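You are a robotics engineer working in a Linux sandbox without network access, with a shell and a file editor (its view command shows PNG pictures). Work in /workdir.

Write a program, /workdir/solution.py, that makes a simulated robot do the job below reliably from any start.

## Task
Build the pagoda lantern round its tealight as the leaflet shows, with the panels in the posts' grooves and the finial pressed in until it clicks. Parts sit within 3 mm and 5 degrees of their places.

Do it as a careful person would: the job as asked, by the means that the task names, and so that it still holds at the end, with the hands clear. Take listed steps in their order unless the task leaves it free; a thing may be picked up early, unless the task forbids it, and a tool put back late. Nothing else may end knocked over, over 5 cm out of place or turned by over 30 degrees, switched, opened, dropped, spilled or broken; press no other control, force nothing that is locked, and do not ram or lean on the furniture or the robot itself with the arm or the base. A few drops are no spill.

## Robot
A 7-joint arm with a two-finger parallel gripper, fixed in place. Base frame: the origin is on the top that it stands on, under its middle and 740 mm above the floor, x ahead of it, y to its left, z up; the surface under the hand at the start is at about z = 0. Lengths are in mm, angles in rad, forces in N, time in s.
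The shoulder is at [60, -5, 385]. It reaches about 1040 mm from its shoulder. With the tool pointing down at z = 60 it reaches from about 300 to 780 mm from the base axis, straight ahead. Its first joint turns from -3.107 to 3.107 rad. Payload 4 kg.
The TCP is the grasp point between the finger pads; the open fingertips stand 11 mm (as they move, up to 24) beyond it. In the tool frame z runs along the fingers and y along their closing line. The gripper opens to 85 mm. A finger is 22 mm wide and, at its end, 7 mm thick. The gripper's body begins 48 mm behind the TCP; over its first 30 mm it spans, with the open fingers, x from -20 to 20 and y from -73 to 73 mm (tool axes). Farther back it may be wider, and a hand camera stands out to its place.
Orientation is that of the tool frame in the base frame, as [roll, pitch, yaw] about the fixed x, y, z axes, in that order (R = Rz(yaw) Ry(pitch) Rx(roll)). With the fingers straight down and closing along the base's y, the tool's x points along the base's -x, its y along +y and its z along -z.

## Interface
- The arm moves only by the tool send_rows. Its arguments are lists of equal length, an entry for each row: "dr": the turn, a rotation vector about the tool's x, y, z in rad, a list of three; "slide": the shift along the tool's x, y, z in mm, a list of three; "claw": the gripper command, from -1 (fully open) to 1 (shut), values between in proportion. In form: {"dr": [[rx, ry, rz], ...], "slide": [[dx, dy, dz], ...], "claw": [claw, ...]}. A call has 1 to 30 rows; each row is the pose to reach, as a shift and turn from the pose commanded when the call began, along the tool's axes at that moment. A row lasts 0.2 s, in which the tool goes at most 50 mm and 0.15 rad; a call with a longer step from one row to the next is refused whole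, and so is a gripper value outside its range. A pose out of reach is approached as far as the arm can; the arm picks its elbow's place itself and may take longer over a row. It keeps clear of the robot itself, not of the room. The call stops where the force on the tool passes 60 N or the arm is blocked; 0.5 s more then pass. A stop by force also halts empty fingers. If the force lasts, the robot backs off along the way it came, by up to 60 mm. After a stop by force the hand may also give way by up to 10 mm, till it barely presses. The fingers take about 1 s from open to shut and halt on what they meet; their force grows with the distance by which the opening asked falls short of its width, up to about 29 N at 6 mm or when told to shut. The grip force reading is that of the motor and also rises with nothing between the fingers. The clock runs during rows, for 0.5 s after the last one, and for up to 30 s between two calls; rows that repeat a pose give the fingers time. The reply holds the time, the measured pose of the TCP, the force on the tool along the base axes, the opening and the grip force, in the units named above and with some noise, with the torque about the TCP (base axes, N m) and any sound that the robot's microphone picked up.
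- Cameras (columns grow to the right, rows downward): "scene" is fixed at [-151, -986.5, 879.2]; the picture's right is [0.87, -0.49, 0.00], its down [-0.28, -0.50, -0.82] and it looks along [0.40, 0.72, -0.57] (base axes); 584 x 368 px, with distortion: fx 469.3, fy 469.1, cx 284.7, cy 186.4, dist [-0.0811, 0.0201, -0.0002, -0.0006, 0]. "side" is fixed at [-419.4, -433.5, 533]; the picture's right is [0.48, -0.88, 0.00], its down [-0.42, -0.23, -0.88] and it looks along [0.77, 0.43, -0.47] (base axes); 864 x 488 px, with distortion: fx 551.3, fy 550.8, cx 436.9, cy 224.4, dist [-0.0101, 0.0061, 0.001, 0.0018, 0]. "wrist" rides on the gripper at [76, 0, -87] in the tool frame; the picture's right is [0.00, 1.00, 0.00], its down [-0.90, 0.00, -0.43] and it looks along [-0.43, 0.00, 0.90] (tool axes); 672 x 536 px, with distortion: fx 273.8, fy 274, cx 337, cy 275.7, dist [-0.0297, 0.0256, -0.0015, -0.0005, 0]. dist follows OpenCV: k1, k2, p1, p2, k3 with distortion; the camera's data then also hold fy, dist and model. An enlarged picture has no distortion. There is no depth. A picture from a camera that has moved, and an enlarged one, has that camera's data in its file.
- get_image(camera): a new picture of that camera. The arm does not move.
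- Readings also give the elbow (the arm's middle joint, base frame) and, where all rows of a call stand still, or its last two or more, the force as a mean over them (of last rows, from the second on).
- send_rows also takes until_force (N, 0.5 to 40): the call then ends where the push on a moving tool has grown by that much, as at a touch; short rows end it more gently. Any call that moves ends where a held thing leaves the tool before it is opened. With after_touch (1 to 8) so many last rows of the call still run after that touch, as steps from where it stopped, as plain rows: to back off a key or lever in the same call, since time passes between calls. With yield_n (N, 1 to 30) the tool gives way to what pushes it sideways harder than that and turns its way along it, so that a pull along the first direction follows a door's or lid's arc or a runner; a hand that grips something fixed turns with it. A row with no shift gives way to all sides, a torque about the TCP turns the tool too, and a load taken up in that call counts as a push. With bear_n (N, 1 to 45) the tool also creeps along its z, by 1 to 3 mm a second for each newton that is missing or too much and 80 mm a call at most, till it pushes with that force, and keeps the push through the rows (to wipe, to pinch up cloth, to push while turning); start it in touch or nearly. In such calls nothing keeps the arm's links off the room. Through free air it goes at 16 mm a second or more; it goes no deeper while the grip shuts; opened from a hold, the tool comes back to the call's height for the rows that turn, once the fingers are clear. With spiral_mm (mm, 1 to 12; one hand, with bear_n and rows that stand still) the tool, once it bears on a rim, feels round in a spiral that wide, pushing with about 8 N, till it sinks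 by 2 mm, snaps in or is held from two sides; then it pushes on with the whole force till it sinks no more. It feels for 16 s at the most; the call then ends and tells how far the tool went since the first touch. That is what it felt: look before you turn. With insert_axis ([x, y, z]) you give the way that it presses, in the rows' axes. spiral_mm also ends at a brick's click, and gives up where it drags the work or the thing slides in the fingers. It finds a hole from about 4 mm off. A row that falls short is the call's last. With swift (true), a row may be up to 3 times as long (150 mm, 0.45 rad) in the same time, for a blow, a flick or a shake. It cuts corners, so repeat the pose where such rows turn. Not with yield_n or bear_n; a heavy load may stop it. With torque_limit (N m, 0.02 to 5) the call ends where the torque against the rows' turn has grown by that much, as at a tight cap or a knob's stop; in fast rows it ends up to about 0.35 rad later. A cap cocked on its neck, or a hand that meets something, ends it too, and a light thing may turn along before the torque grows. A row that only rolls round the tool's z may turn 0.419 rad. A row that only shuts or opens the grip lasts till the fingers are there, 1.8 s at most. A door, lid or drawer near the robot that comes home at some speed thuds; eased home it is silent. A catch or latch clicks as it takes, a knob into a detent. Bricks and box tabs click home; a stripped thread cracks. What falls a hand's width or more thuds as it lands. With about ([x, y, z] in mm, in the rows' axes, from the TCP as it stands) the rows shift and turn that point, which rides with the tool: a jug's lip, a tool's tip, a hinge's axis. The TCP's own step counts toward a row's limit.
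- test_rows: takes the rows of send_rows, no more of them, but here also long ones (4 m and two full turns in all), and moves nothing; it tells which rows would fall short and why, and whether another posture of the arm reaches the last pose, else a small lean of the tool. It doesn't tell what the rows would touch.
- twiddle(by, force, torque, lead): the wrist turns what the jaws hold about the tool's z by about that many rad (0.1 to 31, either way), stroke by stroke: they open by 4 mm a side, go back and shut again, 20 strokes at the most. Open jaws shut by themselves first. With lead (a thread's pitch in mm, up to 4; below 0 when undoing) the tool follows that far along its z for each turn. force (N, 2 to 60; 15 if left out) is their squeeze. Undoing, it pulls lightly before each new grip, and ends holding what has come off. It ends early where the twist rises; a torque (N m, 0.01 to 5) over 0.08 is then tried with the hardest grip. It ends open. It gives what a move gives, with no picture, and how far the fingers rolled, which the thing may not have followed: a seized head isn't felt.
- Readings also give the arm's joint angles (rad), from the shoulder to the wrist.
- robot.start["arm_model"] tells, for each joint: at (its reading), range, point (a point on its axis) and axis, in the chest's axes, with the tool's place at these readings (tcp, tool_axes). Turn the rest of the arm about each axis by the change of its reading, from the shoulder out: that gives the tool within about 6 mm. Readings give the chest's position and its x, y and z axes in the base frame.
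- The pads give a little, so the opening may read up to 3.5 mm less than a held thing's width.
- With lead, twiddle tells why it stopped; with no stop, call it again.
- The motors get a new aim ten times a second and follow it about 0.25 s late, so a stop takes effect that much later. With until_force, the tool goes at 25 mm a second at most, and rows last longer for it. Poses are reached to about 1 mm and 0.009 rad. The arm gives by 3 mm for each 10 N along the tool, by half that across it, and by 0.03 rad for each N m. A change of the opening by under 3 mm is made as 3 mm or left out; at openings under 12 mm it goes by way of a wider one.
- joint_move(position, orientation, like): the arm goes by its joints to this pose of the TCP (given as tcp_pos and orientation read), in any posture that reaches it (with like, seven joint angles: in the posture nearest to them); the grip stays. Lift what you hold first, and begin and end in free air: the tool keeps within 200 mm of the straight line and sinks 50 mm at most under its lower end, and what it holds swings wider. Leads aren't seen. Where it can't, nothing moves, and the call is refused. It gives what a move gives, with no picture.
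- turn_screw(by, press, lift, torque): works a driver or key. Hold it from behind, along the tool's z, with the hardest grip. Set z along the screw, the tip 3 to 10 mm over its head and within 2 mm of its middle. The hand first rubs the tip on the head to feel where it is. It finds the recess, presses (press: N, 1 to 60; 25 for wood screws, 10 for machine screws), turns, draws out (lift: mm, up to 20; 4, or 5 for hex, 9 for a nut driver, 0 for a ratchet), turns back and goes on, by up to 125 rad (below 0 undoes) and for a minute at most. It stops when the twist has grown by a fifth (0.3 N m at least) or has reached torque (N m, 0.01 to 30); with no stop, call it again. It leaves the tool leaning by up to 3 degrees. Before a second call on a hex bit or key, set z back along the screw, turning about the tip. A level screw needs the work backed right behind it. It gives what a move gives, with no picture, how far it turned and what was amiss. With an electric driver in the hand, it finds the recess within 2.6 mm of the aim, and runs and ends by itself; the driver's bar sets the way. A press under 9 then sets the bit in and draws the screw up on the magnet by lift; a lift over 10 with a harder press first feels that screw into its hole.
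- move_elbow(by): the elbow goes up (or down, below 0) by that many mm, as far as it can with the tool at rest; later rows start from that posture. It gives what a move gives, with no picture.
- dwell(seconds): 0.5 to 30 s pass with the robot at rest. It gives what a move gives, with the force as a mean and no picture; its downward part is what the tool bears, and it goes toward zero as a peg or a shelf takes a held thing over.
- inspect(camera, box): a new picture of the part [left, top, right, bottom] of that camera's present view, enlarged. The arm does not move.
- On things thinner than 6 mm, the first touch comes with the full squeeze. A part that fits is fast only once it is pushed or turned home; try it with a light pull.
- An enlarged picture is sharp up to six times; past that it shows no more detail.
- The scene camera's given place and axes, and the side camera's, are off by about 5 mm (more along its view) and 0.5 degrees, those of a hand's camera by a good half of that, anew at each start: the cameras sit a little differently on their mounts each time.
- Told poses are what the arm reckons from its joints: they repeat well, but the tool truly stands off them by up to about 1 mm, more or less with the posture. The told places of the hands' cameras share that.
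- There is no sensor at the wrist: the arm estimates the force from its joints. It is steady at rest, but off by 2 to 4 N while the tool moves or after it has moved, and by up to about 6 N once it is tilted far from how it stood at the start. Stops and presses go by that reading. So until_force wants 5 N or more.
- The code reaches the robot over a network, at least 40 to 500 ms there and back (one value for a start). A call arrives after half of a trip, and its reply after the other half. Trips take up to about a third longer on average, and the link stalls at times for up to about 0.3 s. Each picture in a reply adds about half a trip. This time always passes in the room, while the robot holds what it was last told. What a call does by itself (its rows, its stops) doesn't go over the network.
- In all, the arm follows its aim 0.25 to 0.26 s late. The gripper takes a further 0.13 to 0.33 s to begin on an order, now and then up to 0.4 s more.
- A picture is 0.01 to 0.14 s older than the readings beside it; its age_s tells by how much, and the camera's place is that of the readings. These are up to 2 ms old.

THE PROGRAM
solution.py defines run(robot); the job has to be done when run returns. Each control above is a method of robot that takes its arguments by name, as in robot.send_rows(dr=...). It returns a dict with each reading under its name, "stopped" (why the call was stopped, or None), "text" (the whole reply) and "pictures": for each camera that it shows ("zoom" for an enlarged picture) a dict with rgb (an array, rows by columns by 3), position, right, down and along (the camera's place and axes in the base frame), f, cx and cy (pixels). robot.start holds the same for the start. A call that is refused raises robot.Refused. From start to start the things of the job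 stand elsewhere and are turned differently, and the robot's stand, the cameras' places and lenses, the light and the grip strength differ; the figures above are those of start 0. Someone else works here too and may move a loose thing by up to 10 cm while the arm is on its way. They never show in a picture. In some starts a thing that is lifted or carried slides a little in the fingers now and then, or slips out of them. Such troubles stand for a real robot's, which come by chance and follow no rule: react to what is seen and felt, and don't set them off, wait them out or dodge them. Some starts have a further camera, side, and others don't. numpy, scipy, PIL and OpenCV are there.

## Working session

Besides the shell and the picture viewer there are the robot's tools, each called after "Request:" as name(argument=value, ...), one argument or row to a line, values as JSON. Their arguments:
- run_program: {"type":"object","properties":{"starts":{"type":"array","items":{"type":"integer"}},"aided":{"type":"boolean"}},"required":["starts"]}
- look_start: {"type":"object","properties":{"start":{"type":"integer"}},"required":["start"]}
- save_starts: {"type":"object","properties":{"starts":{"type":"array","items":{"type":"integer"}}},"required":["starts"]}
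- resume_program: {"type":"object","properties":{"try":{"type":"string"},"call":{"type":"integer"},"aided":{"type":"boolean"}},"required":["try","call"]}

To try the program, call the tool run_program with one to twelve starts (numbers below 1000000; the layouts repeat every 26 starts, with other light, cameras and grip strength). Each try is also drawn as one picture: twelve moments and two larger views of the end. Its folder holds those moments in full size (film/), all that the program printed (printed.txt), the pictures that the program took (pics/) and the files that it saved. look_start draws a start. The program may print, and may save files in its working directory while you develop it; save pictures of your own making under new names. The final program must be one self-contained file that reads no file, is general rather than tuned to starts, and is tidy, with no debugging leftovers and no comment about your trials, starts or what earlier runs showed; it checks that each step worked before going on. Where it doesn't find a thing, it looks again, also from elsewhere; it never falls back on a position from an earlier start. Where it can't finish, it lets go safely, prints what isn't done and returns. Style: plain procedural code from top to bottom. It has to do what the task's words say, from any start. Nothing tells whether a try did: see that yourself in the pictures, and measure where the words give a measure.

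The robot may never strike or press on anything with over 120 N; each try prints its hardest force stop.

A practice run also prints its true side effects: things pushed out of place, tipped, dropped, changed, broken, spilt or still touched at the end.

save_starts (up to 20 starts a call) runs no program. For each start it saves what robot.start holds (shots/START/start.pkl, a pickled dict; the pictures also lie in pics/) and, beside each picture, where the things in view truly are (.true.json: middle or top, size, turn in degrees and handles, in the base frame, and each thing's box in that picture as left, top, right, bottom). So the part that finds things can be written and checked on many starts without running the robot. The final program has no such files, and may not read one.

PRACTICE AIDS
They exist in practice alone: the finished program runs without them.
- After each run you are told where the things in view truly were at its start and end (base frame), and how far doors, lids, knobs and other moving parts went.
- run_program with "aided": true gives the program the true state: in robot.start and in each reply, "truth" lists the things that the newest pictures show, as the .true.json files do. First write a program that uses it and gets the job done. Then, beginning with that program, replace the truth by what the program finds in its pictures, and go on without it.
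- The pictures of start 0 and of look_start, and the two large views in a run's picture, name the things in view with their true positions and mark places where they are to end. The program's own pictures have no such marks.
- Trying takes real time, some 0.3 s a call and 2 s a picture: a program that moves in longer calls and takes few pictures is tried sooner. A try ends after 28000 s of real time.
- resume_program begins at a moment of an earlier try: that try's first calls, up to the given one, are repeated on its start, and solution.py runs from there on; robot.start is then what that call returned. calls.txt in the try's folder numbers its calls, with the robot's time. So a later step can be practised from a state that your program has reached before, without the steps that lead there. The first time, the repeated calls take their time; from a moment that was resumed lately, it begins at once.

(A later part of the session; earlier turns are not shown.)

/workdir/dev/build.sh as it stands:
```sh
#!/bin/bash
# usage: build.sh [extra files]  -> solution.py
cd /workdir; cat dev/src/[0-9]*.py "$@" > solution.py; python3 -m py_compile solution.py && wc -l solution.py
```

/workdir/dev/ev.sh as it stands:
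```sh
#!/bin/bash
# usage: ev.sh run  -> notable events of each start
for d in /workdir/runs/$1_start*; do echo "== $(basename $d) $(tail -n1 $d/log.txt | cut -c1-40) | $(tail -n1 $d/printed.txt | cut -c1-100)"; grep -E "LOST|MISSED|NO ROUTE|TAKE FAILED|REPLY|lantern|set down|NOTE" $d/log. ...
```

View /workdir/out/c3.png

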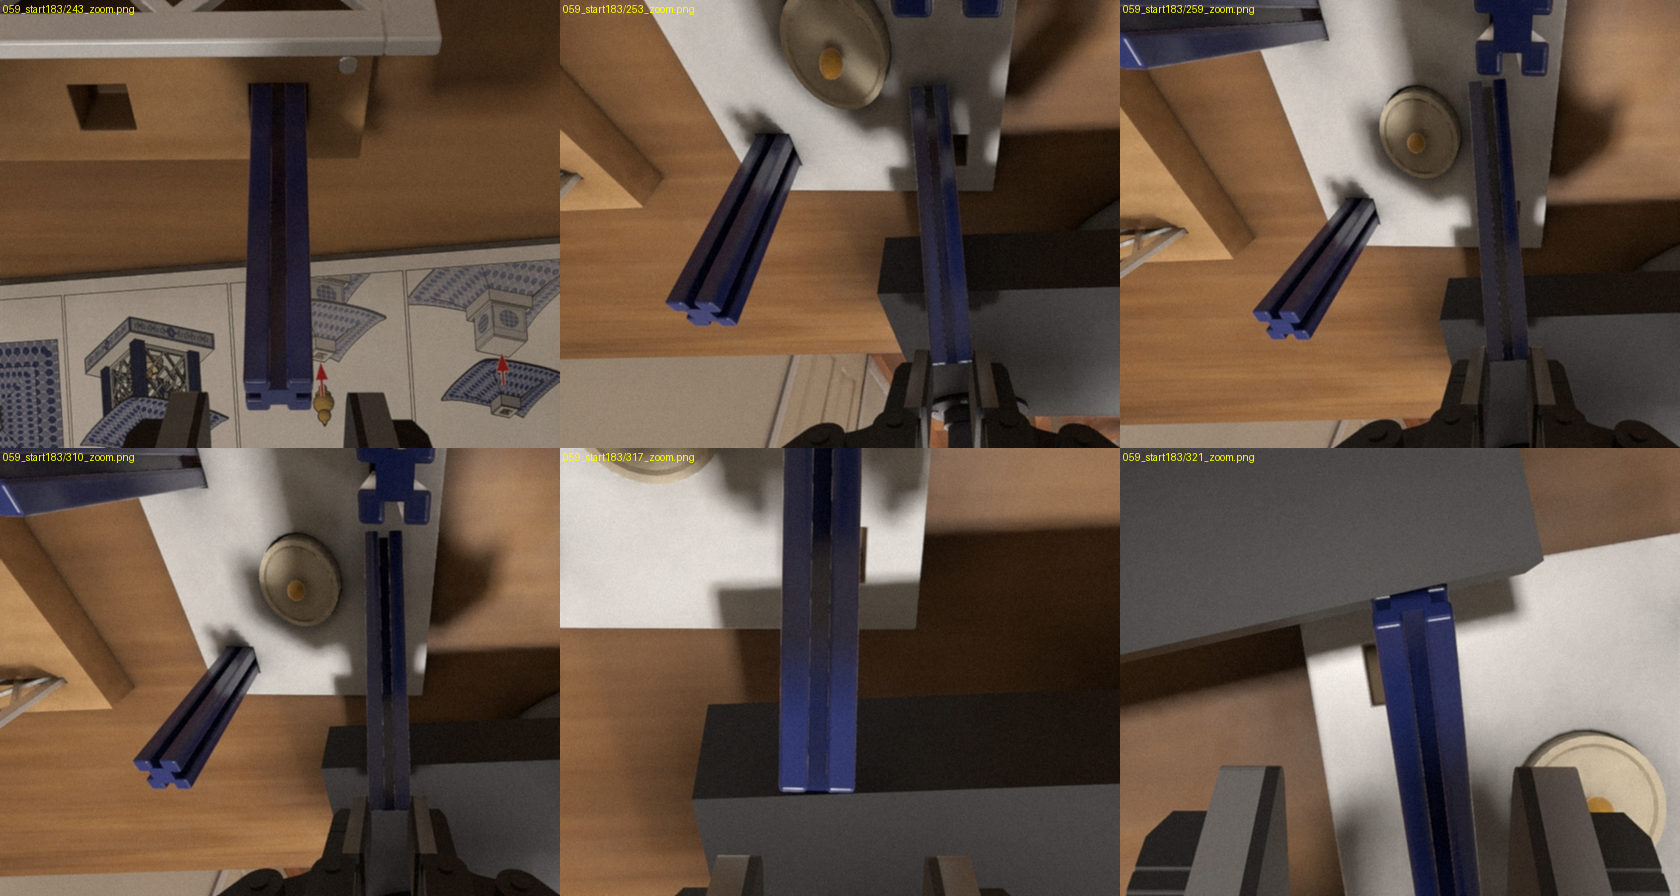

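```bash
cd /workdir && dev/build.sh
```

```text
2263 solution.py
```

Request:
run_program(
  starts=[183,213,214,190,191,192,245,194,195,222,197,198],
)

```text
start 183: the program ran to its end; ended at 927 s after 410 calls; force stops 0; side effects: none; picture: runs/060_start183/film.png
truly, at the start (base frame, mm): lantern plinth middle [183.0, 225.0, 12.0], turned -3.0 degrees; battery tealight middle [311.0, -95.0, 17.0], turned 92.0 degrees; grooved post middle [295.0, 551.0, 66.0], turned -90.0 degrees; fretwork panel middle [135.0, 536.0, 57.0], turned -90.0 degrees; grooved post middle [295.0, 497.0, 66.0], turned -90.0 degrees; fretwork panel middle [135.0, 424.0, 57.0], turned -90.0 degrees; grooved post middle [295.0, 443.0, 66.0], turned -90.0 degrees; fretwork panel middle [215.0, 536.0, 57.0], turned -90.0 degrees; grooved post middle [295.0, 389.0, 66.0], turned -90.0 degrees; fretwork panel middle [215.0, 424.0, 57.0], turned -90.0 degrees; large roof middle [346.0, -306.0, 27.0], turned -178.0 degrees; upper storey middle [241.0, -97.0, 25.0], turned -57.0 degrees; small roof middle [73.0, -261.0, 23.0], turned -121.0 degrees; brass finial middle [251.0, 25.0, 10.0], turned -128.0 degrees
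truly, at the end (base frame, mm): lantern plinth middle [183.0, 225.0, 12.0], turned -3.0 degrees; battery tealight middle [183.0, 225.0, 35.0], turned 179.0 degrees; grooved post middle [141.0, 271.0, 66.0], turned -94.0 degrees; fretwork panel middle [186.0, 269.0, 73.0], turned 177.0 degrees; grooved post middle [136.0, 183.0, 66.0], turned 86.0 degrees; fretwork panel middle [227.0, 222.0, 73.0], turned -93.0 degrees; grooved post middle [229.0, 266.0, 66.0], turned -93.0 degrees; fretwork panel middle [181.0, 180.0, 73.0], turned 177.0 degrees; grooved post middle [224.0, 178.0, 66.0], turned -93.0 degrees; fretwork panel middle [138.0, 227.0, 73.0], turned -93.0 degrees; large roof middle [183.0, 225.0, 144.0], turned -3.0 degrees; upper storey middle [183.0, 225.0, 187.0], turned 87.0 degrees; small roof middle [182.0, 225.0, 228.0], turned 87.0 degrees; brass finial middle [182.0, 225.0, 264.0], turned -21.0 degrees
The panel has slid in the fingers.
The large roof has slipped out of the fingers.
The lantern is built and the finial clicked.

start 213: the program ran to its end; ended at 1063 s after 415 calls; force stops 0; side effects: none; picture: runs/060_start213/film.png
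truly, at the start (base frame, mm): lantern plinth middle [396.0, 25.0, 12.0], turned 116.0 degrees; battery tealight middle [180.0, 53.0, 17.0], turned -168.0 degrees; grooved post middle [570.0, -351.0, 66.0], turned 135.0 degrees; fretwork panel middle [672.0, -227.0, 57.0], turned 135.0 degrees; grooved post middle [532.0, -313.0, 66.0], turned 135.0 degrees; fretwork panel middle [593.0, -148.0, 57.0], turned 135.0 degrees; grooved post middle [494.0, -274.0, 66.0], turned 135.0 degrees; fretwork panel middle [616.0, -284.0, 57.0], turned 135.0 degrees; grooved post middle [455.0, -236.0, 66.0], turned 135.0 degrees; fretwork panel middle [537.0, -204.0, 57.0], turned 135.0 degrees; large roof middle [231.0, 231.0, 27.0], turned 127.0 degrees; small roof middle [23.0, 331.0, 23.0], turned -25.0 degrees; brass finial middle [280.0, 102.0, 10.0], turned 128.0 degrees; leaflet middle [423.0, -499.0, 133.0], turned 132.0 degrees
truly, at the end (base frame, mm): lantern plinth middle [396.0, 25.0, 12.0], turned 116.0 degrees; battery tealight middle [395.0, 25.0, 35.0], turned 172.0 degrees; grooved post middle [417.0, 84.0, 66.0], turned -154.0 degrees; fretwork panel middle [357.0, 6.0, 73.0], turned 116.0 degrees; grooved post middle [337.0, 46.0, 66.0], turned -154.0 degrees; fretwork panel middle [415.0, -15.0, 73.0], turned -154.0 degrees; grooved post middle [455.0, 4.0, 66.0], turned -154.0 degrees; fretwork panel middle [436.0, 44.0, 73.0], turned 116.0 degrees; grooved post middle [376.0, -34.0, 66.0], turned -155.0 degrees; fretwork panel middle [376.0, 65.0, 73.0], turned -155.0 degrees; large roof middle [396.0, 25.0, 144.0], turned -155.0 degrees; upper storey middle [396.0, 25.0, 187.0], turned 26.0 degrees; small roof middle [396.0, 26.0, 228.0], turned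 -64.0 degrees; brass finial middle [396.0, 26.0, 264.0], turned -76.0 degrees
The post has slid in the fingers.
The panel has slid in the fingers.
The large roof has slid in the fingers.
The upper storey has slid in the fingers.
The lantern is built and the finial clicked.

start 214: the program ran to its end; ended at 813 s after 365 calls; force stops 0; side effects: none; picture: runs/060_start214/film.png
truly, at the start (base frame, mm): lantern plinth middle [348.0, 103.0, 12.0], turned 5.0 degrees; battery tealight middle [394.0, -322.0, 17.0], turned -29.0 degrees; grooved post middle [704.0, 216.0, 66.0], turned -135.0 degrees; fretwork panel middle [581.0, 319.0, 57.0], turned -135.0 degrees; grooved post middle [666.0, 178.0, 66.0], turned -135.0 degrees; fretwork panel middle [501.0, 240.0, 57.0], turned -135.0 degrees; grooved post middle [628.0, 140.0, 66.0], turned -135.0 degrees; fretwork panel middle [637.0, 262.0, 57.0], turned -135.0 degrees; grooved post middle [590.0, 102.0, 66.0], turned -135.0 degrees; fretwork panel middle [558.0, 183.0, 57.0], turned -135.0 degrees; large roof middle [125.0, -218.0, 27.0], turned -127.0 degrees; upper storey middle [251.0, -50.0, 25.0], turned -121.0 degrees; small roof middle [29.0, -402.0, 23.0], turned 55.0 degrees; brass finial middle [243.0, -337.0, 10.0], turned 7.0 degrees; leaflet middle [783.0, -75.0, 133.0], turned -129.0 degrees
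truly, at the end (base frame, mm): lantern plinth middle [348.0, 103.0, 12.0], turned 5.0 degrees; battery tealight middle [348.0, 104.0, 35.0], turned 43.0 degrees; grooved post middle [309.0, 56.0, 66.0], turned -175.0 degrees; fretwork panel middle [305.0, 99.0, 73.0], turned -85.0 degrees; grooved post middle [396.0, 64.0, 66.0], turned -175.0 degrees; fretwork panel middle [393.0, 107.0, 73.0], turned -85.0 degrees; grooved post middle [388.0, 151.0, 66.0], turned -85.0 degrees; fretwork panel middle [344.0, 147.0, 73.0], turned -175.0 degrees; grooved post middle [301.0, 143.0, 66.0], turned -85.0 degrees; fretwork panel middle [353.0, 59.0, 73.0], turned -174.0 degrees; large roof middle [349.0, 104.0, 144.0], turned -84.0 degrees; upper storey middle [349.0, 104.0, 187.0], turned -85.0 degrees; small roof middle [349.0, 104.0, 228.0], turned 6.0 degrees; brass finial middle [349.0, 104.0, 264.0], turned -70.0 degrees
The lantern is built and the finial clicked.

start 190: the program ran to its end; ended at 832 s after 362 calls; force stops 0; side effects: none; picture: runs/060_start190/film.png
truly, at the start (base frame, mm): lantern plinth middle [448.0, 142.0, 12.0], turned 130.0 degrees; battery tealight middle [300.0, -233.0, 17.0], turned -52.0 degrees; grooved post middle [704.0, 287.0, 66.0], turned -135.0 degrees; fretwork panel middle [581.0, 390.0, 57.0], turned -135.0 degrees; grooved post middle [666.0, 249.0, 66.0], turned -135.0 degrees; fretwork panel middle [501.0, 310.0, 57.0], turned -135.0 degrees; grooved post middle [628.0, 211.0, 66.0], turned -135.0 degrees; fretwork panel middle [637.0, 333.0, 57.0], turned -135.0 degrees; grooved post middle [590.0, 173.0, 66.0], turned -135.0 degrees; fretwork panel middle [558.0, 254.0, 57.0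], turned -135.0 degrees; large roof middle [337.0, -58.0, 27.0], turned -49.0 degrees; upper storey middle [184.0, -133.0, 25.0], turned 60.0 degrees; small roof middle [49.0, -315.0, 23.0], turned -110.0 degrees; brass finial middle [250.0, 50.0, 10.0], turned -123.0 degrees; leaflet middle [734.0, 65.0, 133.0], turned -120.0 degrees
truly, at the end (base frame, mm): lantern plinth middle [448.0, 142.0, 12.0], turned 130.0 degrees; battery tealight middle [448.0, 142.0, 35.0], turned -12.0 degrees; grooved post middle [443.0, 80.0, 66.0], turned 131.0 degrees; fretwork panel middle [482.0, 170.0, 73.0], turned 131.0 degrees; grooved post middle [511.0, 137.0, 66.0], turned 130.0 degrees; fretwork panel middle [477.0, 108.0, 73.0], turned -139.0 degrees; grooved post middle [386.0, 147.0, 66.0], turned 130.0 degrees; fretwork panel middle [419.0, 175.0, 73.0], turned -140.0 degrees; grooved post middle [453.0, 204.0, 66.0], turned 130.0 degrees; fretwork panel middle [415.0, 113.0, 73.0], turned 130.0 degrees; large roof middle [449.0, 142.0, 144.0], turned 131.0 degrees; upper storey middle [448.0, 142.0, 187.0], turned 131.0 degrees; small roof middle [449.0, 142.0, 228.0], turned -49.0 degrees; brass finial middle [449.0, 142.0, 264.0], turned 124.0 degrees
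The lantern is built and the finial clicked.

start 191: the program ran to its end; ended at 1032 s after 402 calls; force stops 0; side effects: none; picture: runs/060_start191/film.png
truly, at the start (base frame, mm): lantern plinth middle [358.0, 143.0, 12.0], turned -80.0 degrees; battery tealight middle [301.0, -401.0, 17.0], turned 24.0 degrees; grooved post middle [704.0, 216.0, 66.0], turned -135.0 degrees; fretwork panel middle [581.0, 319.0, 57.0], turned -135.0 degrees; grooved post middle [666.0, 178.0, 66.0], turned -135.0 degrees; fretwork panel middle [501.0, 240.0, 57.0], turned -135.0 degrees; grooved post middle [628.0, 140.0, 66.0], turned -135.0 degrees; fretwork panel middle [637.0, 262.0, 57.0], turned -135.0 degrees; grooved post middle [590.0, 102.0, 66.0], turned -135.0 degrees; fretwork panel middle [558.0, 183.0, 57.0], turned -135.0 degrees; large roof middle [471.0, -169.0, 27.0], turned 150.0 degrees; upper storey middle [251.0, -120.0, 25.0], turned -51.0 degrees; small roof middle [20.0, -250.0, 23.0], turned -113.0 degrees; brass finial middle [350.0, -238.0, 10.0], turned -20.0 degrees; leaflet middle [831.0, 75.0, 133.0], turned -140.0 degrees
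truly, at the end (base frame, mm): lantern plinth middle [358.0, 143.0, 12.0], turned -80.0 degrees; battery tealight middle [358.0, 143.0, 35.0], turned 101.0 degrees; grooved post middle [394.0, 193.0, 66.0], turned 100.0 degrees; fretwork panel middle [366.0, 99.0, 73.0], turned -170.0 degrees; grooved post middle [322.0, 92.0, 66.0], turned 100.0 degrees; fretwork panel middle [351.0, 186.0, 73.0], turned -170.0 degrees; grooved post middle [307.0, 179.0, 66.0], turned 99.0 degrees; fretwork panel middle [402.0, 150.0, 73.0], turned -80.0 degrees; grooved post middle [409.0, 107.0, 66.0], turned 100.0 degrees; fretwork panel middle [314.0, 136.0, 73.0], turned -80.0 degrees; large roof middle [358.0, 143.0, 144.0], turned -170.0 degrees; upper storey middle [358.0, 143.0, 187.0], turned 10.0 degrees; small roof middle [358.0, 142.0, 228.0], turned 10.0 degrees; brass finial middle [358.0, 142.0, 264.0], turned 83.0 degrees
The post has slid in the fingers.
The panel has slid in the fingers.
The panel has slid in the fingers.
The small roof has slipped out of the fingers.
The lantern is built and the finial clicked.

start 192: the program ran to its end; ended at 767 s after 349 calls; force stops 0; side effects: none; picture: runs/060_start192/film.png
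truly, at the start (base frame, mm): lantern plinth middle [460.0, 69.0, 12.0], turned 47.0 degrees; battery tealight middle [271.0, -426.0, 17.0], turned 100.0 degrees; grooved post middle [704.0, 216.0, 66.0], turned -135.0 degrees; fretwork panel middle [581.0, 319.0, 57.0], turned -135.0 degrees; grooved post middle [666.0, 178.0, 66.0], turned -135.0 degrees; fretwork panel middle [501.0, 240.0, 57.0], turned -135.0 degrees; grooved post middle [628.0, 140.0, 66.0], turned -135.0 degrees; fretwork panel middle [637.0, 262.0, 57.0], turned -135.0 degrees; grooved post middle [590.0, 102.0, 66.0], turned -135.0 degrees; fretwork panel middle [558.0, 183.0, 57.0], turned -135.0 degrees; large roof middle [144.0, -202.0, 27.0], turned -133.0 degrees; upper storey middle [280.0, -326.0, 25.0], turned 50.0 degrees; small roof middle [32.0, -320.0, 23.0], turned -145.0 degrees; brass finial middle [210.0, -21.0, 10.0], turned 73.0 degrees
truly, at the end (base frame, mm): lantern plinth middle [460.0, 69.0, 12.0], turned 47.0 degrees; battery tealight middle [460.0, 69.0, 35.0], turned 170.0 degrees; grooved post middle [458.0, 131.0, 66.0], turned -133.0 degrees; fretwork panel middle [491.0, 101.0, 73.0], turned 137.0 degrees; grooved post middle [523.0, 72.0, 66.0], turned -133.0 degrees; fretwork panel middle [493.0, 39.0, 73.0], turned -133.0 degrees; grooved post middle [463.0, 7.0, 66.0], turned 137.0 degrees; fretwork panel middle [428.0, 99.0, 73.0], turned -133.0 degrees; grooved post middle [398.0, 66.0, 66.0], turned -133.0 degrees; fretwork panel middle [430.0, 37.0, 73.0], turned 137.0 degrees; large roof middle [460.0, 69.0, 144.0], turned -43.0 degrees; upper storey middle [460.0, 69.0, 187.0], turned 137.0 degrees; small roof middle [460.0, 69.0, 228.0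], turned -42.0 degrees; brass finial middle [460.0, 69.0, 264.0], turned -101.0 degrees
The tealight has slid in the fingers.
The large roof has slid in the fingers.
The small roof has slid in the fingers.
The lantern is built and the finial clicked.

start 245: the program ran to its end; ended at 1141 s after 463 calls; force stops 0; side effects: none; picture: runs/060_start245/film.png
truly, at the start (base frame, mm): lantern plinth middle [39.0, 294.0, 12.0], turned 49.0 degrees; battery tealight middle [258.0, 230.0, 17.0], turned 2.0 degrees; grooved post middle [245.0, 601.0, 66.0], turned -90.0 degrees; fretwork panel middle [85.0, 586.0, 57.0], turned -90.0 degrees; grooved post middle [245.0, 547.0, 66.0], turned -90.0 degrees; fretwork panel middle [85.0, 474.0, 57.0], turned -90.0 degrees; grooved post middle [245.0, 493.0, 66.0], turned -90.0 degrees; fretwork panel middle [165.0, 586.0, 57.0], turned -90.0 degrees; grooved post middle [245.0, 439.0, 66.0], turned -90.0 degrees; fretwork panel middle [165.0, 474.0, 57.0], turned -90.0 degrees; large roof middle [408.0, 87.0, 27.0], turned -93.0 degrees; upper storey middle [159.0, 107.0, 25.0], turned -177.0 degrees; small roof middle [65.0, -270.0, 23.0], turned -112.0 degrees; brass finial middle [243.0, 186.0, 10.0], turned 142.0 degrees
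truly, at the end (base frame, mm): lantern plinth middle [34.0, 332.0, 12.0], turned 51.0 degrees; battery tealight middle [34.0, 332.0, 35.0], turned 53.0 degrees; grooved post middle [28.0, 394.0, 66.0], turned -39.0 degrees; fretwork panel middle [6.0, 298.0, 73.0], turned -39.0 degrees; grooved post middle [-28.0, 326.0, 66.0], turned -130.0 degrees; fretwork panel middle [62.0, 366.0, 73.0], turned -39.0 degrees; grooved post middle [40.0, 270.0, 66.0], turned -129.0 degrees; fretwork panel middle [1.0, 360.0, 73.0], turned -129.0 degrees; grooved post middle [96.0, 338.0, 66.0], turned -39.0 degrees; fretwork panel middle [68.0, 305.0, 73.0], turned -130.0 degrees; large roof middle [33.0, 332.0, 144.0], turned -39.0 degrees; upper storey middle [34.0, 332.0, 187.0], turned -129.0 degrees; small roof middle [34.0, 332.0, 228.0], turned 51.0 degrees; brass finial middle [34.0, 332.0, 264.0], turned 21.0 degrees; leaflet middle [490.0, 423.0, 133.0], turned -92.0 degrees
The panel has slid in the fingers.
The lantern is built and the finial clicked.

start 194: the program ran to its end; ended at 1146 s after 419 calls; force stops 0; side effects: none; picture: runs/060_start194/film.png
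truly, at the start (base frame, mm): lantern plinth middle [416.0, 178.0, 12.0], turned -15.0 degrees; battery tealight middle [542.0, -58.0, 17.0], turned -145.0 degrees; grooved post middle [345.0, 551.0, 66.0], turned -90.0 degrees; fretwork panel middle [185.0, 536.0, 57.0], turned -90.0 degrees; grooved post middle [345.0, 497.0, 66.0], turned -90.0 degrees; fretwork panel middle [185.0, 424.0, 57.0], turned -90.0 degrees; grooved post middle [345.0, 443.0, 66.0], turned -90.0 degrees; fretwork panel middle [265.0, 536.0, 57.0], turned -90.0 degrees; grooved post middle [345.0, 389.0, 66.0], turned -90.0 degrees; fretwork panel middle [265.0, 424.0, 57.0], turned -90.0 degrees; large roof middle [209.0, -107.0, 27.0], turned -98.0 degrees; upper storey middle [141.0, 154.0, 25.0], turned -84.0 degrees; small roof middle [136.0, -285.0, 23.0], turned 115.0 degrees; brass finial middle [423.0, -237.0, 10.0], turned -25.0 degrees; leaflet middle [532.0, 548.0, 133.0], turned -95.0 degrees
truly, at the end (base frame, mm): lantern plinth middle [416.0, 178.0, 12.0], turned -15.0 degrees; battery tealight middle [416.0, 178.0, 35.0], turned -115.0 degrees; grooved post middle [470.0, 210.0, 66.0], turned 165.0 degrees; fretwork panel middle [459.0, 167.0, 73.0], turned -105.0 degrees; grooved post middle [447.0, 125.0, 66.0], turned 165.0 degrees; fretwork panel middle [427.0, 221.0, 73.0], turned 165.0 degrees; grooved post middle [363.0, 147.0, 66.0], turned 75.0 degrees; fretwork panel middle [404.0, 136.0, 73.0], turned 165.0 degrees; grooved post middle [385.0, 232.0, 66.0], turned 165.0 degrees; fretwork panel middle [374.0, 190.0, 73.0], turned -105.0 degrees; large roof middle [415.0, 178.0, 144.0], turned -105.0 degrees; upper storey middle [415.0, 178.0, 187.0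], turned -105.0 degrees; small roof middle [414.0, 178.0, 228.0], turned -104.0 degrees; brass finial middle [414.0, 178.0, 264.0], turned -74.0 degrees
The panel has slid in the fingers.
The large roof has slid in the fingers.
The small roof has slipped out of the fingers.
The lantern is built and the finial clicked.

start 195: the program ran to its end; ended at 1000 s after 401 calls; force stops 0; side effects: none; picture: runs/060_start195/film.png
truly, at the start (base frame, mm): lantern plinth middle [466.0, 44.0, 12.0], turned 54.0 degrees; battery tealight middle [507.0, -180.0, 17.0], turned -105.0 degrees; grooved post middle [704.0, 216.0, 66.0], turned -135.0 degrees; fretwork panel middle [581.0, 319.0, 57.0], turned -135.0 degrees; grooved post middle [666.0, 178.0, 66.0], turned -135.0 degrees; fretwork panel middle [501.0, 240.0, 57.0], turned -135.0 degrees; grooved post middle [628.0, 140.0, 66.0], turned -135.0 degrees; fretwork panel middle [637.0, 262.0, 57.0], turned -135.0 degrees; grooved post middle [590.0, 102.0, 66.0], turned -135.0 degrees; fretwork panel middle [558.0, 183.0, 57.0], turned -135.0 degrees; large roof middle [280.0, -105.0, 27.0], turned 132.0 degrees; upper storey middle [82.0, -401.0, 25.0], turned -32.0 degrees; small roof middle [-4.0, -288.0, 23.0], turned -173.0 degrees; brass finial middle [319.0, -271.0, 10.0], turned -152.0 degrees; leaflet middle [811.0, 116.0, 133.0], turned -136.0 degrees
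truly, at the end (base frame, mm): lantern plinth middle [466.0, 44.0, 12.0], turned 54.0 degrees; battery tealight middle [466.0, 44.0, 35.0], turned -74.0 degrees; grooved post middle [405.0, 35.0, 66.0], turned 54.0 degrees; fretwork panel middle [502.0, 18.0, 73.0], turned -126.0 degrees; grooved post middle [456.0, 106.0, 66.0], turned 144.0 degrees; fretwork panel middle [491.0, 80.0, 73.0], turned 144.0 degrees; grooved post middle [476.0, -17.0, 66.0], turned 53.0 degrees; fretwork panel middle [440.0, 9.0, 73.0], turned 144.0 degrees; grooved post middle [527.0, 54.0, 66.0], turned 54.0 degrees; fretwork panel middle [430.0, 70.0, 73.0], turned -126.0 degrees; large roof middle [467.0, 45.0, 144.0], turned 144.0 degrees; upper storey middle [467.0, 45.0, 187.0], turned -36.0 degrees; small roof middle [467.0, 44.0, 228.0], turned 143.0 degrees; brass finial middle [467.0, 44.0, 264.0], turned -142.0 degrees
The post has slid in the fingers.
The panel has slipped out of the fingers.
The lantern is built and the finial clicked.

start 222: the program ran to its end; ended at 1510 s after 601 calls; force stops 0; side effects: none; picture: runs/060_start222/film.png
truly, at the start (base frame, mm): lantern plinth middle [159.0, 333.0, 12.0], turned -4.0 degrees; battery tealight middle [225.0, -45.0, 17.0], turned -158.0 degrees; grooved post middle [345.0, 651.0, 66.0], turned -90.0 degrees; fretwork panel middle [185.0, 636.0, 57.0], turned -90.0 degrees; grooved post middle [345.0, 597.0, 66.0], turned -90.0 degrees; fretwork panel middle [185.0, 524.0, 57.0], turned -90.0 degrees; grooved post middle [345.0, 543.0, 66.0], turned -90.0 degrees; fretwork panel middle [265.0, 636.0, 57.0], turned -90.0 degrees; grooved post middle [345.0, 489.0, 66.0], turned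 -90.0 degrees; fretwork panel middle [265.0, 524.0, 57.0], turned -90.0 degrees; large roof middle [513.0, 175.0, 27.0], turned 168.0 degrees; upper storey middle [558.0, 33.0, 25.0], turned 79.0 degrees; small roof middle [195.0, -232.0, 23.0], turned -75.0 degrees; brass finial middle [327.0, -271.0, 10.0], turned -125.0 degrees
truly, at the end (base frame, mm): lantern plinth middle [159.0, 333.0, 12.0], turned -4.0 degrees; battery tealight middle [159.0, 332.0, 35.0], turned -128.0 degrees; grooved post middle [112.0, 292.0, 66.0], turned 177.0 degrees; fretwork panel middle [203.0, 330.0, 73.0], turned -94.0 degrees; grooved post middle [119.0, 380.0, 66.0], turned -94.0 degrees; fretwork panel middle [163.0, 377.0, 73.0], turned 176.0 degrees; grooved post middle [206.0, 374.0, 66.0], turned -94.0 degrees; fretwork panel middle [156.0, 289.0, 73.0], turned 176.0 degrees; grooved post middle [200.0, 286.0, 66.0], turned -95.0 degrees; fretwork panel middle [115.0, 336.0, 73.0], turned -94.0 degrees; large roof middle [158.0, 333.0, 144.0], turned -94.0 degrees; upper storey middle [158.0, 333.0, 187.0], turned 176.0 degrees; small roof middle [158.0, 333.0, 228.0], turned 176.0 degrees; brass finial middle [158.0, 333.0, 264.0], turned -18.0 degrees
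The tealight has slipped out of the fingers.
The large roof has slipped out of the fingers.
The large roof has slipped out of the fingers.
The upper storey has slid in the fingers.
The lantern is built and the finial clicked.

start 197: the program ran to its end; ended at 929 s after 415 calls; force stops 0; side effects: none; picture: runs/060_start197/film.png
truly, at the start (base frame, mm): lantern plinth middle [356.0, 182.0, 12.0], turned -46.0 degrees; battery tealight middle [137.0, 176.0, 17.0], turned -94.0 degrees; grooved post middle [345.0, 551.0, 66.0], turned -90.0 degrees; fretwork panel middle [185.0, 536.0, 57.0], turned -90.0 degrees; grooved post middle [345.0, 497.0, 66.0], turned -90.0 degrees; fretwork panel middle [185.0, 424.0, 57.0], turned -90.0 degrees; grooved post middle [345.0, 443.0, 66.0], turned -90.0 degrees; fretwork panel middle [265.0, 536.0, 57.0], turned -90.0 degrees; grooved post middle [345.0, 389.0, 66.0], turned -90.0 degrees; fretwork panel middle [265.0, 424.0, 57.0], turned -90.0 degrees; large roof middle [223.0, -125.0, 27.0], turned -89.0 degrees; upper storey middle [211.0, 18.0, 25.0], turned -43.0 degrees; small roof middle [159.0, -329.0, 23.0], turned -114.0 degrees; brass finial middle [334.0, -286.0, 10.0], turned 112.0 degrees; leaflet middle [614.0, 449.0, 133.0], turned -91.0 degrees
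truly, at the end (base frame, mm): lantern plinth middle [357.0, 182.0, 12.0], turned -46.0 degrees; battery tealight middle [356.0, 182.0, 35.0], turned 41.0 degrees; grooved post middle [419.0, 181.0, 66.0], turned -136.0 degrees; fretwork panel middle [388.0, 213.0, 73.0], turned 134.0 degrees; grooved post middle [357.0, 244.0, 66.0], turned -136.0 degrees; fretwork panel middle [387.0, 150.0, 73.0], turned -135.0 degrees; grooved post middle [356.0, 119.0, 66.0], turned -136.0 degrees; fretwork panel middle [325.0, 213.0, 73.0], turned -135.0 degrees; grooved post middle [294.0, 182.0, 66.0], turned -136.0 degrees; fretwork panel middle [325.0, 151.0, 73.0], turned 135.0 degrees; large roof middle [356.0, 182.0, 144.0], turned -46.0 degrees; upper storey middle [356.0, 182.0, 187.0], turned 45.0 degrees; small roof middle [357.0, 182.0, 228.0], turned 45.0 degrees; brass finial middle [357.0, 182.0, 264.0], turned 149.0 degrees
The post has slid in the fingers.
The panel has slid in the fingers.
The panel has slid in the fingers.
The small roof has slipped out of the fingers.
The lantern is built and the finial clicked.

start 198: the program ran to its end; ended at 952 s after 384 calls; force stops 0; side effects: none; picture: runs/060_start198/film.png
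truly, at the start (base frame, mm): lantern plinth middle [238.0, 196.0, 12.0], turned -155.0 degrees; battery tealight middle [290.0, -141.0, 17.0], turned 40.0 degrees; grooved post middle [669.0, 252.0, 66.0], turned -135.0 degrees; fretwork panel middle [545.0, 354.0, 57.0], turned -135.0 degrees; grooved post middle [631.0, 214.0, 66.0], turned -135.0 degrees; fretwork panel middle [466.0, 275.0, 57.0], turned -135.0 degrees; grooved post middle [593.0, 175.0, 66.0], turned -135.0 degrees; fretwork panel middle [602.0, 298.0, 57.0], turned -135.0 degrees; grooved post middle [554.0, 137.0, 66.0], turned -135.0 degrees; fretwork panel middle [523.0, 218.0, 57.0], turned -135.0 degrees; large roof middle [443.0, 35.0, 27.0], turned 154.0 degrees; upper storey middle [148.0, -156.0, 25.0], turned -17.0 degrees; small roof middle [-2.0, -280.0, 23.0], turned -161.0 degrees; brass finial middle [265.0, -270.0, 10.0], turned -135.0 degrees; leaflet middle [822.0, 40.0, 133.0], turned -127.0 degrees
truly, at the end (base frame, mm): lantern plinth middle [238.0, 196.0, 12.0], turned -155.0 degrees; battery tealight middle [237.0, 195.0, 35.0], turned 109.0 degrees; grooved post middle [216.0, 137.0, 66.0], turned 116.0 degrees; fretwork panel middle [220.0, 235.0, 73.0], turned -156.0 degrees; grooved post middle [179.0, 217.0, 66.0], turned 114.0 degrees; fretwork panel middle [256.0, 156.0, 73.0], turned -155.0 degrees; grooved post middle [259.0, 254.0, 66.0], turned -155.0 degrees; fretwork panel middle [197.0, 178.0, 73.0], turned -65.0 degrees; grooved post middle [296.0, 174.0, 66.0], turned -155.0 degrees; fretwork panel middle [277.0, 214.0, 73.0], turned -65.0 degrees; large roof middle [238.0, 195.0, 144.0], turned -156.0 degrees; upper storey middle [237.0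, 195.0, 187.0], turned 24.0 degrees; small roof middle [237.0, 194.0, 228.0], turned -66.0 degrees; brass finial middle [237.0, 194.0, 264.0], turned -5.0 degrees
The panel has slid in the fingers.
The panel has slid in the fingers.
The large roof has slid in the fingers.
The lantern is built and the finial clicked.
```

```bash
cd /workdir && cp dev/final_059.py solution.py && md5sum solution.py; W=130 dev/ev.sh 060 7 | head -75
```

```text
29bee9c4b5af800780afbe45ff13d8cf  solution.py
== 060_start183 [410 927 67] END rss 273 | The lantern is built and the finial clicked.
[279 618 53] REPLY send_rows stopped in row 7: the held thing left the tool; the commanded pose is now the measured one {}
[279 620 53] LOST large roof [ 347.5 -306. 82.2 -179.86 8.08 1.91] true None
[372 833 65] set down -0.4
== 060_start190 [362 832 57] END rss 254 | The lantern is built and the finial clicked.
== 060_start191 [402 1032 70] END rss 271 | The lantern is built and the finial clicked.
[137 355 35] MISSED post 15.8 feeling
[333 858 62] REPLY send_rows stopped in row 6: the held thing left the tool; the commanded pose is now the measured one {}
[333 860 62] LOST small roof [ 19.4 -253. 75.2 -179.83 7.84 -112.97] true None
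== 060_start192 [349 767 63] END rss 251 | The lantern is built and the finial clicked.
[114 242 32] MISSED tealight 9.02 feeling
== 060_start194 [419 1146 73] END rss 270 | The lantern is built and the finial clicked.
[269 743 55] MISSED panel 97.73 
[332 914 62] REPLY send_rows stopped in row 8: the held thing left the tool; the commanded pose is now the measured one {'heard': 
[332 917 62] LOST small roof [ 165.5 -282.9 254.5 179.91 0.28 22.37] true None
[356 976 67] lantern [414.82 177.28 116.97 -0.12 -0.04 74.94] 0.81
== 060_start195 [401 1000 67] END rss 273 | The lantern is built and the finial clicked.
[146 353 35] MISSED post 14.95 feeling
[170 412 38] MISSED post 15.29 
[258 635 49] REPLY send_rows stopped in row 9: the held thing left the tool; the commanded pose is now the measured one {}
[258 637 49] LOST panel [ 635.7 261.8 136.7 -179.95 -0.17 45.03] true None
== 060_start197 [415 929 72] END rss 272 | The lantern is built and the finial clicked.
[174 370 40] MISSED post 16.1 feeling
[336 752 63] REPLY send_rows stopped in row 6: the held thing left the tool; the commanded pose is now the measured one {}
[336 753 63] LOST small roof [ 163.1 -331. 75.6 -179.92 16.08 -24.35] true None
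== 060_start198 [384 952 65] END rss 253 | The lantern is built and the finial clicked.
== 060_start213 [415 1063 72] END rss 254 | The lantern is built and the finial clicked.
[141 358 35] MISSED post 15.35 feeling
[295 759 56] MISSED large roof 5.84 
[335 863 63] set down 0.07
[351 900 64] MISSED upper storey 10.01 feeling
== 060_start214 [365 813 63] END rss 254 | The lantern is built and the finial clicked.
[331 731 61] set down -0.14
== 060_start222 [601 1510 145] END rss 342 | The lantern is built and the finial clicked.
[134 316 31] REPLY send_rows stopped in row 5: the held thing left the tool; the commanded pose is now the measured one {}
[134 317 31] LOST tealight [317.6 -70.7 162.2 179.83 6.9 -22.65] true None
[185 468 67] set down 20.58
[190 478 68] set down 20.64
[195 487 69] set down 11.7
[200 499 70] set down 0.84
[244 633 100] set down 1.1
== 060_start245 [463 1140 72] END rss 254 | The lantern is built and the finial clicked.
[133 318 32] lantern [ 33.96 331.12 0.3 -0.1 -0.11 50.59] 1.0
[205 485 41] MISSED post 15.11 
[423 1042 70] set down 1.73
```

```bash
cd /workdir && for r in 054 055 056 057 058 060; do for d in runs/${r}_start*; do n=$(grep -c "MISSED post" $d/log.txt); [ $n -gt 1 ] && echo -n "$(basename $d):$n "; done; done; echo; cat runs/05[4-8]_start*/log.txt runs/060_start*/log.txt | grep "held post" | sed 's/  */ /g' | awk -F'[][]' '{split($4,a," "); split($6,b," "); if (a[3]<-8 || b[2]>4 || b[2]<-4) print}' | cut -c1-140 | head -30
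```

```text
056_start171:2 058_start160:3 060_start195:2 
[160 410 40] held post [ 0.1 -0.05 -19.85] [ 0.16 -1.44 0.02] 0.94 [0.57 0.58 0.64 0.94 0.56]
[166 422 40] held post [ 0.96 -0.02 -14.49] [-0.19 -1.38 0.1 ] 0.9 [0.53 0.62 0.89 0.9 0.89]
[194 468 38] held post [ 0.65 0.06 -2.39] [ 0.01 -4.11 0.01] 0.97 [0.97 0.97 0.6 0.6 0.97]
[143 344 34] held post [ 0.79 0.04 -10.16] [-0.11 1.23 -0.08] 0.9 [0.64 0.89 0.9 0.74 0.89]
[171 363 40] held post [ 0.38 0.06 -15.24] [-0.09 -0.11 0.07] 0.92 [0.61 0.63 0.92 0.92 0.9 ]
```

```bash
cd /workdir && ls runs/060_start183/*.gz | xargs -n1 basename | tr '\n' ' '; echo; cat runs/059_start183/pics/253_zoom.json | cut -c1-600; echo; sed -n '/^def snap/,/^def wide_picture/p' solution.py | head -60; grep -E "post" runs/060_start183/log.txt | grep -E "plan|held|take" | tail -8 | cut -c1-200
```

```text
state_10_270.pkl.gz state_11_316.pkl.gz state_12_336.pkl.gz state_13_357.pkl.gz state_14_399.pkl.gz state_1_95.pkl.gz state_2_116.pkl.gz state_3_133.pkl.gz state_4_150.pkl.gz state_5_168.pkl.gz state_6_187.pkl.gz state_7_214.pkl.gz state_8_232.pkl.gz state_9_251.pkl.gz state_scene_290.pkl.gz 
{"position": [235.4, 176.7, 182.5], "right": [-0.0593, -0.9982, -0.0028], "down": [-0.5062, 0.0277, 0.862], "along": [-0.8604, 0.0526, -0.507], "f": 387.7, "cx": 470.1, "cy": 388.2, "age_s": 0.023}

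def snap(points=None):
    """A picture from the hand, enlarged to these points if any are given."""
    if points is not None:
        height, width = S['lens']['rgb'].shape[:2]
        view = dict(S['lens'], hand=S['hand'])
        uv = np.clip(project(view, points), 0, (width, height))
        least = max(0.2, view['f'] / norm(points.mean(axis=0) - eye(view)[:3, 3]) / FINEST)
        half = np.array([width, height]) * np.clip(((np.ptp(uv, axis=0) + 16) / (width, height)).max(), least, 1) / 2
        centre = np.clip((uv.min(axis=0) + uv.max(axis=0)) / 2, half, (width, height) - half)
        if half[0] < 0.45 * width:
            box = np.rint(np.r_[centre - half, centre + half]).astype(int).tolist()
            return picture(S['robot'].inspect(camera='wrist', box=box)['pictures']['zoom'], True)
    return picture(S['robot'].get_image(camera='wrist')['pictures']['wrist'], True)


def outline(name, T, margin=0.0):
    return apply(T, corners(hull(name) + (0, 0, 0, margin, margin, 0))).reshape(-1, 3)


def aimed(point, distance, yaw, lean):
    """The pose of the hand at which its camera looks at the point from that distance."""
    T = hand_pose((0, 0, 0), yaw, lean)
    camera = T @ S['mount']
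    return shifted(T, point - camera[:3, 3] - distance * camera[:3, 2])


def look_down_on(point, distance, spin=0.0):
    """Bring the hand's camera over a point, or as nearly over it as the room allows."""
    bearing = heading(point - SHOULDER)
    views = [(abs(lean + 25) + 0.15 * more + 0.1 * abs(turn), aimed(point, distance + more, bearing + spin + turn, lean))
             for lean in (-25, -15, -35, -5, -45, 5, 15, -55, 25) for more in (0, 60, 120, 190) for turn in (0, 50, -50, 100, -100, 150, -150)]
    return first_clear([T for _, T in sorted(views, key=lambda view: view[0])], 18)


def wide_picture():
[144 308 36] held post [ 0.51 -0.05  0.23] [-0.27  0.03 -0.07] 0.95 [0.95 0.78 0.75 0.7  0.92]
[150 322 37] plan post cost 10.91 pick [ 59. 458. 123.  -7.  14.  30.] place [ 48. 245. 155. -10.  13.  39.]
[150 322 37] plan post cost 11.16 pick [ 65. 553. 124.  -7.  15.  27.] place [ 48. 245. 155. -10.  12.  39.]
[154 328 37] take post [294.93 388.93   6.49   0.72  -0.05  -0.02] moved [ 0.75 -0.56 -1.09] 0.97 true None
[162 344 38] held post [ 0.19 -0.06 -0.08] [-0.16 -0.2   0.12] 0.94 [0.94 0.74 0.74 0.68 0.95]
[168 358 39] plan post cost 23.86 pick [ 65. 547. 123. -25. -12. 116.] place [ 66. 200. 154.  27.  10. -69.]
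[172 366 39] take post [295.4  496.79   7.29  -0.06   0.58  -0.7 ] moved [ 1.84  0.14 -0.86] 0.93 true None
[181 390 40] held post [-0.43 -0.16 -0.12] [-0.07  0.15  0.02] 0.76 [0.76 0.72 0.53 0.5  0.79]
```

```bash
cd /workdir && grep -E "tealight|set down|large roof|strayed" runs/060_start222/log.txt | grep -vE "base |  post top" | sed 's/  */ /g' | awk -F'[] []' '$2>125' | cut -c1-150 | head -60
```

```text
[128 304 31] take tealight [224.79 -45.16 0.62 -0.02 -0.01 0. ] moved [-0.39 -0.45 -0.12] 0.87 true None
[134 317 31] LOST tealight [317.6 -70.7 162.2 179.83 6.9 -22.65] true None
[149 349 34] examine tealight [ 330. -100. 0.] -> [331.99 -95.4 0.11 0.01 0.01 -0. ] 0.24
[149 349 36] fallen tealight [ 323.78 -104.27 18.31 86.5 70.74 128.5 ] 0.67
[149 349 37] fallen tealight [336.93 -92.41 18.6 -90.4 71.02 131.35] 0.74
[149 349 38] fallen tealight [336.9 -92.45 18.6 89.81 88.52 -48.53] 0.74
[149 349 39] fallen tealight [ 323.75 -104.27 18.34 -63.32 87.57 -21.71] 0.67
[149 349 40] fallen tealight [336.71 -89.5 20.34 119.92 76.2 -6.91] 0.45
[149 349 41] fallen tealight [ 323.78 -104.27 18.33 -81.76 81.67 -40.01] 0.66
[149 349 42] fallen tealight [ 341.49 -100.8 22.53 -174.1 85.64 -30.39] 0.38
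[149 349 43] fallen tealight [ 326.93 -86.33 24.2 -163.96 86.12 153.58] 0.38
[149 349 43] FOUND tealight [336.9 -92.45 18.6 89.81 88.52 -48.53] 89.99 0.74 [329.56 -98.1 18.6 ] true None
[167 406 46] examine tealight [ 330. -100. 0.] -> [334.6 -94.62 0.2 0.01 0. 0. ] 0.23
[170 413 47] examine tealight [ 307.5 -347.5 0. ] -> [ 307.43 -357.19 -0.02 0. -0. -0. ] 0.1
[171 413 47] examine tealight [ 362.5 -347.5 0. ] -> [ 360.89 -351.97 0.02 -0.02 0.02 -0. ] 0.15
[171 413 50] fallen tealight [ 323.76 -104.16 18.12 89.21 50.29 130.83] 0.71
[171 413 51] fallen tealight [336.83 -92.47 18.33 -88.71 47.13 132.44] 0.84
[171 413 52] fallen tealight [336.89 -92.4 18.39 86.42 79.91 -52.04] 0.85
[171 413 53] fallen tealight [ 323.78 -104.16 18.1 -86.3 81.59 -44.92] 0.7
[171 413 54] fallen tealight [336.3 -91.09 19.38 90.59 74.6 -33.18] 0.42
[171 413 55] fallen tealight [ 323.84 -104.22 18.19 -87.67 73.6 -45.55] 0.69
[171 413 57] fallen tealight [ 332.06 -105.23 19.25 -157.53 81.44 -74.41] 0.39
[171 413 58] fallen tealight [334.58 -87.96 16.81 18.89 79.69 -79.34] 0.37
[171 413 58] FOUND tealight [336.89 -92.4 18.39 86.42 79.91 -52.04] 89.37 0.85 [329.51 -98.03 18.48] true None
[171 413 58] strayed [] 0
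[171 413 58] plan tealight cost 14.41 pick [-18. 315. 32. 1. 16. -4.] place [ 73. 345. 79. 3. 16. -10.]
[171 413 59] plan tealight cost 14.39 pick [-18. 315. 32. -1. 16. 3.] place [ 73. 345. 79. 3. 16. -10.]
[171 413 60] plan tealight cost 14.62 pick [-18. 315. 32. -3. 16. 11.] place [ 73. 345. 79. 3. 16. -10.]
[171 413 60] plan tealight cost 14.41 pick [-18. 315. 32. 1. 16. -4.] place [ 73. 345. 79. 3. 16. -10.]
[171 413 61] plan tealight cost 14.39 pick [-18. 315. 32. -1. 16. 3.] place [ 73. 345. 79. 3. 16. -10.]
[171 413 62] plan tealight cost 14.62 pick [-18. 315. 32. -3. 16. 11.] place [ 73. 345. 79. 3. 16. -10.]
[171 413 62] plan tealight cost 14.41 pick [-18. 315. 32. 1. 16. -4.] place [ 73. 345. 79. 3. 16. -10.]
[171 413 63] plan tealight cost 14.39 pick [-18. 315. 32. -1. 16. 3.] place [ 73. 345. 79. 3. 16. -10.]
[171 413 63] plan tealight cost 14.62 pick [-18. 315. 32. -3. 16. 11.] place [ 73. 345. 79. 3. 16. -10.]
[171 413 64] plan tealight cost 14.41 pick [-18. 315. 32. 1. 16. -4.] place [ 73. 345. 79. 3. 16. -10.]
[171 413 65] plan tealight cost 14.39 pick [-18. 315. 32. -1. 16. 3.] place [ 73. 345. 79. 3. 16. -10.]
[171 413 65] plan tealight cost 14.62 pick [-18. 315. 32. -3. 16. 11.] place [ 73. 345. 79. 3. 16. -10.]
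[171 413 65] plan tealight cost 45.21 pick [-17. 339. 26. -14. 44. 17.] place [ 72. 351. 78. 36. 26. 126.]
[171 413 65] plan tealight cost 49.9 pick [-15. 332. 26. -33. 32. 45.] place [ 72. 351. 78. 36. 26. 126.]
[171 413 65] plan tealight cost 45.27 pick [-14. 322. 26. -44. 12. 74.] place [ 72. 351. 78. 36. 26. 126.]
[171 413 66] plan tealight cost 45.37 pick [-14. 310. 26. -45. -11. 104.] place [ 72. 351. 78. 36. 26. 126.]
[171 413 66] plan tealight cost 67.56 pick [-15. 299. 25. -36. -37. 135.] place [ 73. 350. 78. 31. 22. 126.]
[171 413 66] plan tealight cost 45.23 pick [-23. 312. 26. 46. -6. -97.] place [ 72. 351. 78. 36. 26. 126.]
[171 413 66] plan tealight cost 45.18 pick [-19. 339. 26. 9. 45. -11.] place [ 72. 351. 78. 36. 26. 126.]
[171 413 66] plan tealight cost 16.12 pick [-20. 287. 37. -19. 10. 62.] place [-18. 315. 67. 14. 16. -42.]
[177 448 66] take tealight [ 336.49 -93.01 19.44 -179.72 -89.72 -138.65] moved [ 1.04 -0.19 0.72] 0.98 true None
[184 465 67] held tealight [-0.2 0.07 0.48] [-0.01 -0.24 -0.02] 0.87 [0.87 0.85 0.28 0.28 0.89]
[185 468 67] set down 20.58
[189 474 68] held tealight [-0.06 0.05 3.11] [-0. -0.01 -0.08] 0.91 [0.91 0.23 0.25 0.14 0.9 ]
[190 478 68] set down 20.64
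[194 484 69] held tealight [-0.17 -0.02 0.35] [-0. -0.23 -0.06] 0.97 [0.97 0.97 0.2 0.14 0.79]
[195 487 69] set down 11.7
[199 494 70] held tealight [ 0.1 0.01 -0.09] [-0. 0.04 -0.1 ] 0.91 [0.91 0.91 0.21 0.24 0.9 ]
[200 499 70] set down 0.84
[219 546 72] examine tealight [ 357.5 -180. 0. ] -> [ 355.58 -176.81 -0.04 0. 0. 0. ] 0.23
[222 553 73] examine tealight [ 210. -370. 0.] -> [ 223.95 -370.91 0.09 0.02 -0. -0. ] 0.17
[229 569 74] examine tealight [ 457.5 -350. 0. ] -> [ 462.38 -358.44 -0.01 0. -0.01 0. ] 0.1
[232 578 75] examine tealight [ 225. -387.5 0. ] -> [ 225.35 -386.67 0.01 0.01 0. 0. ] 0.12
[232 578 78] fallen tealight [ 367.35 -183.69 18.51 -84.88 84.45 64.89] 0.8
[232 578 79] fallen tealight [ 354.33 -175.93 17.66 42.39 77.74 11.94] 0.51
```

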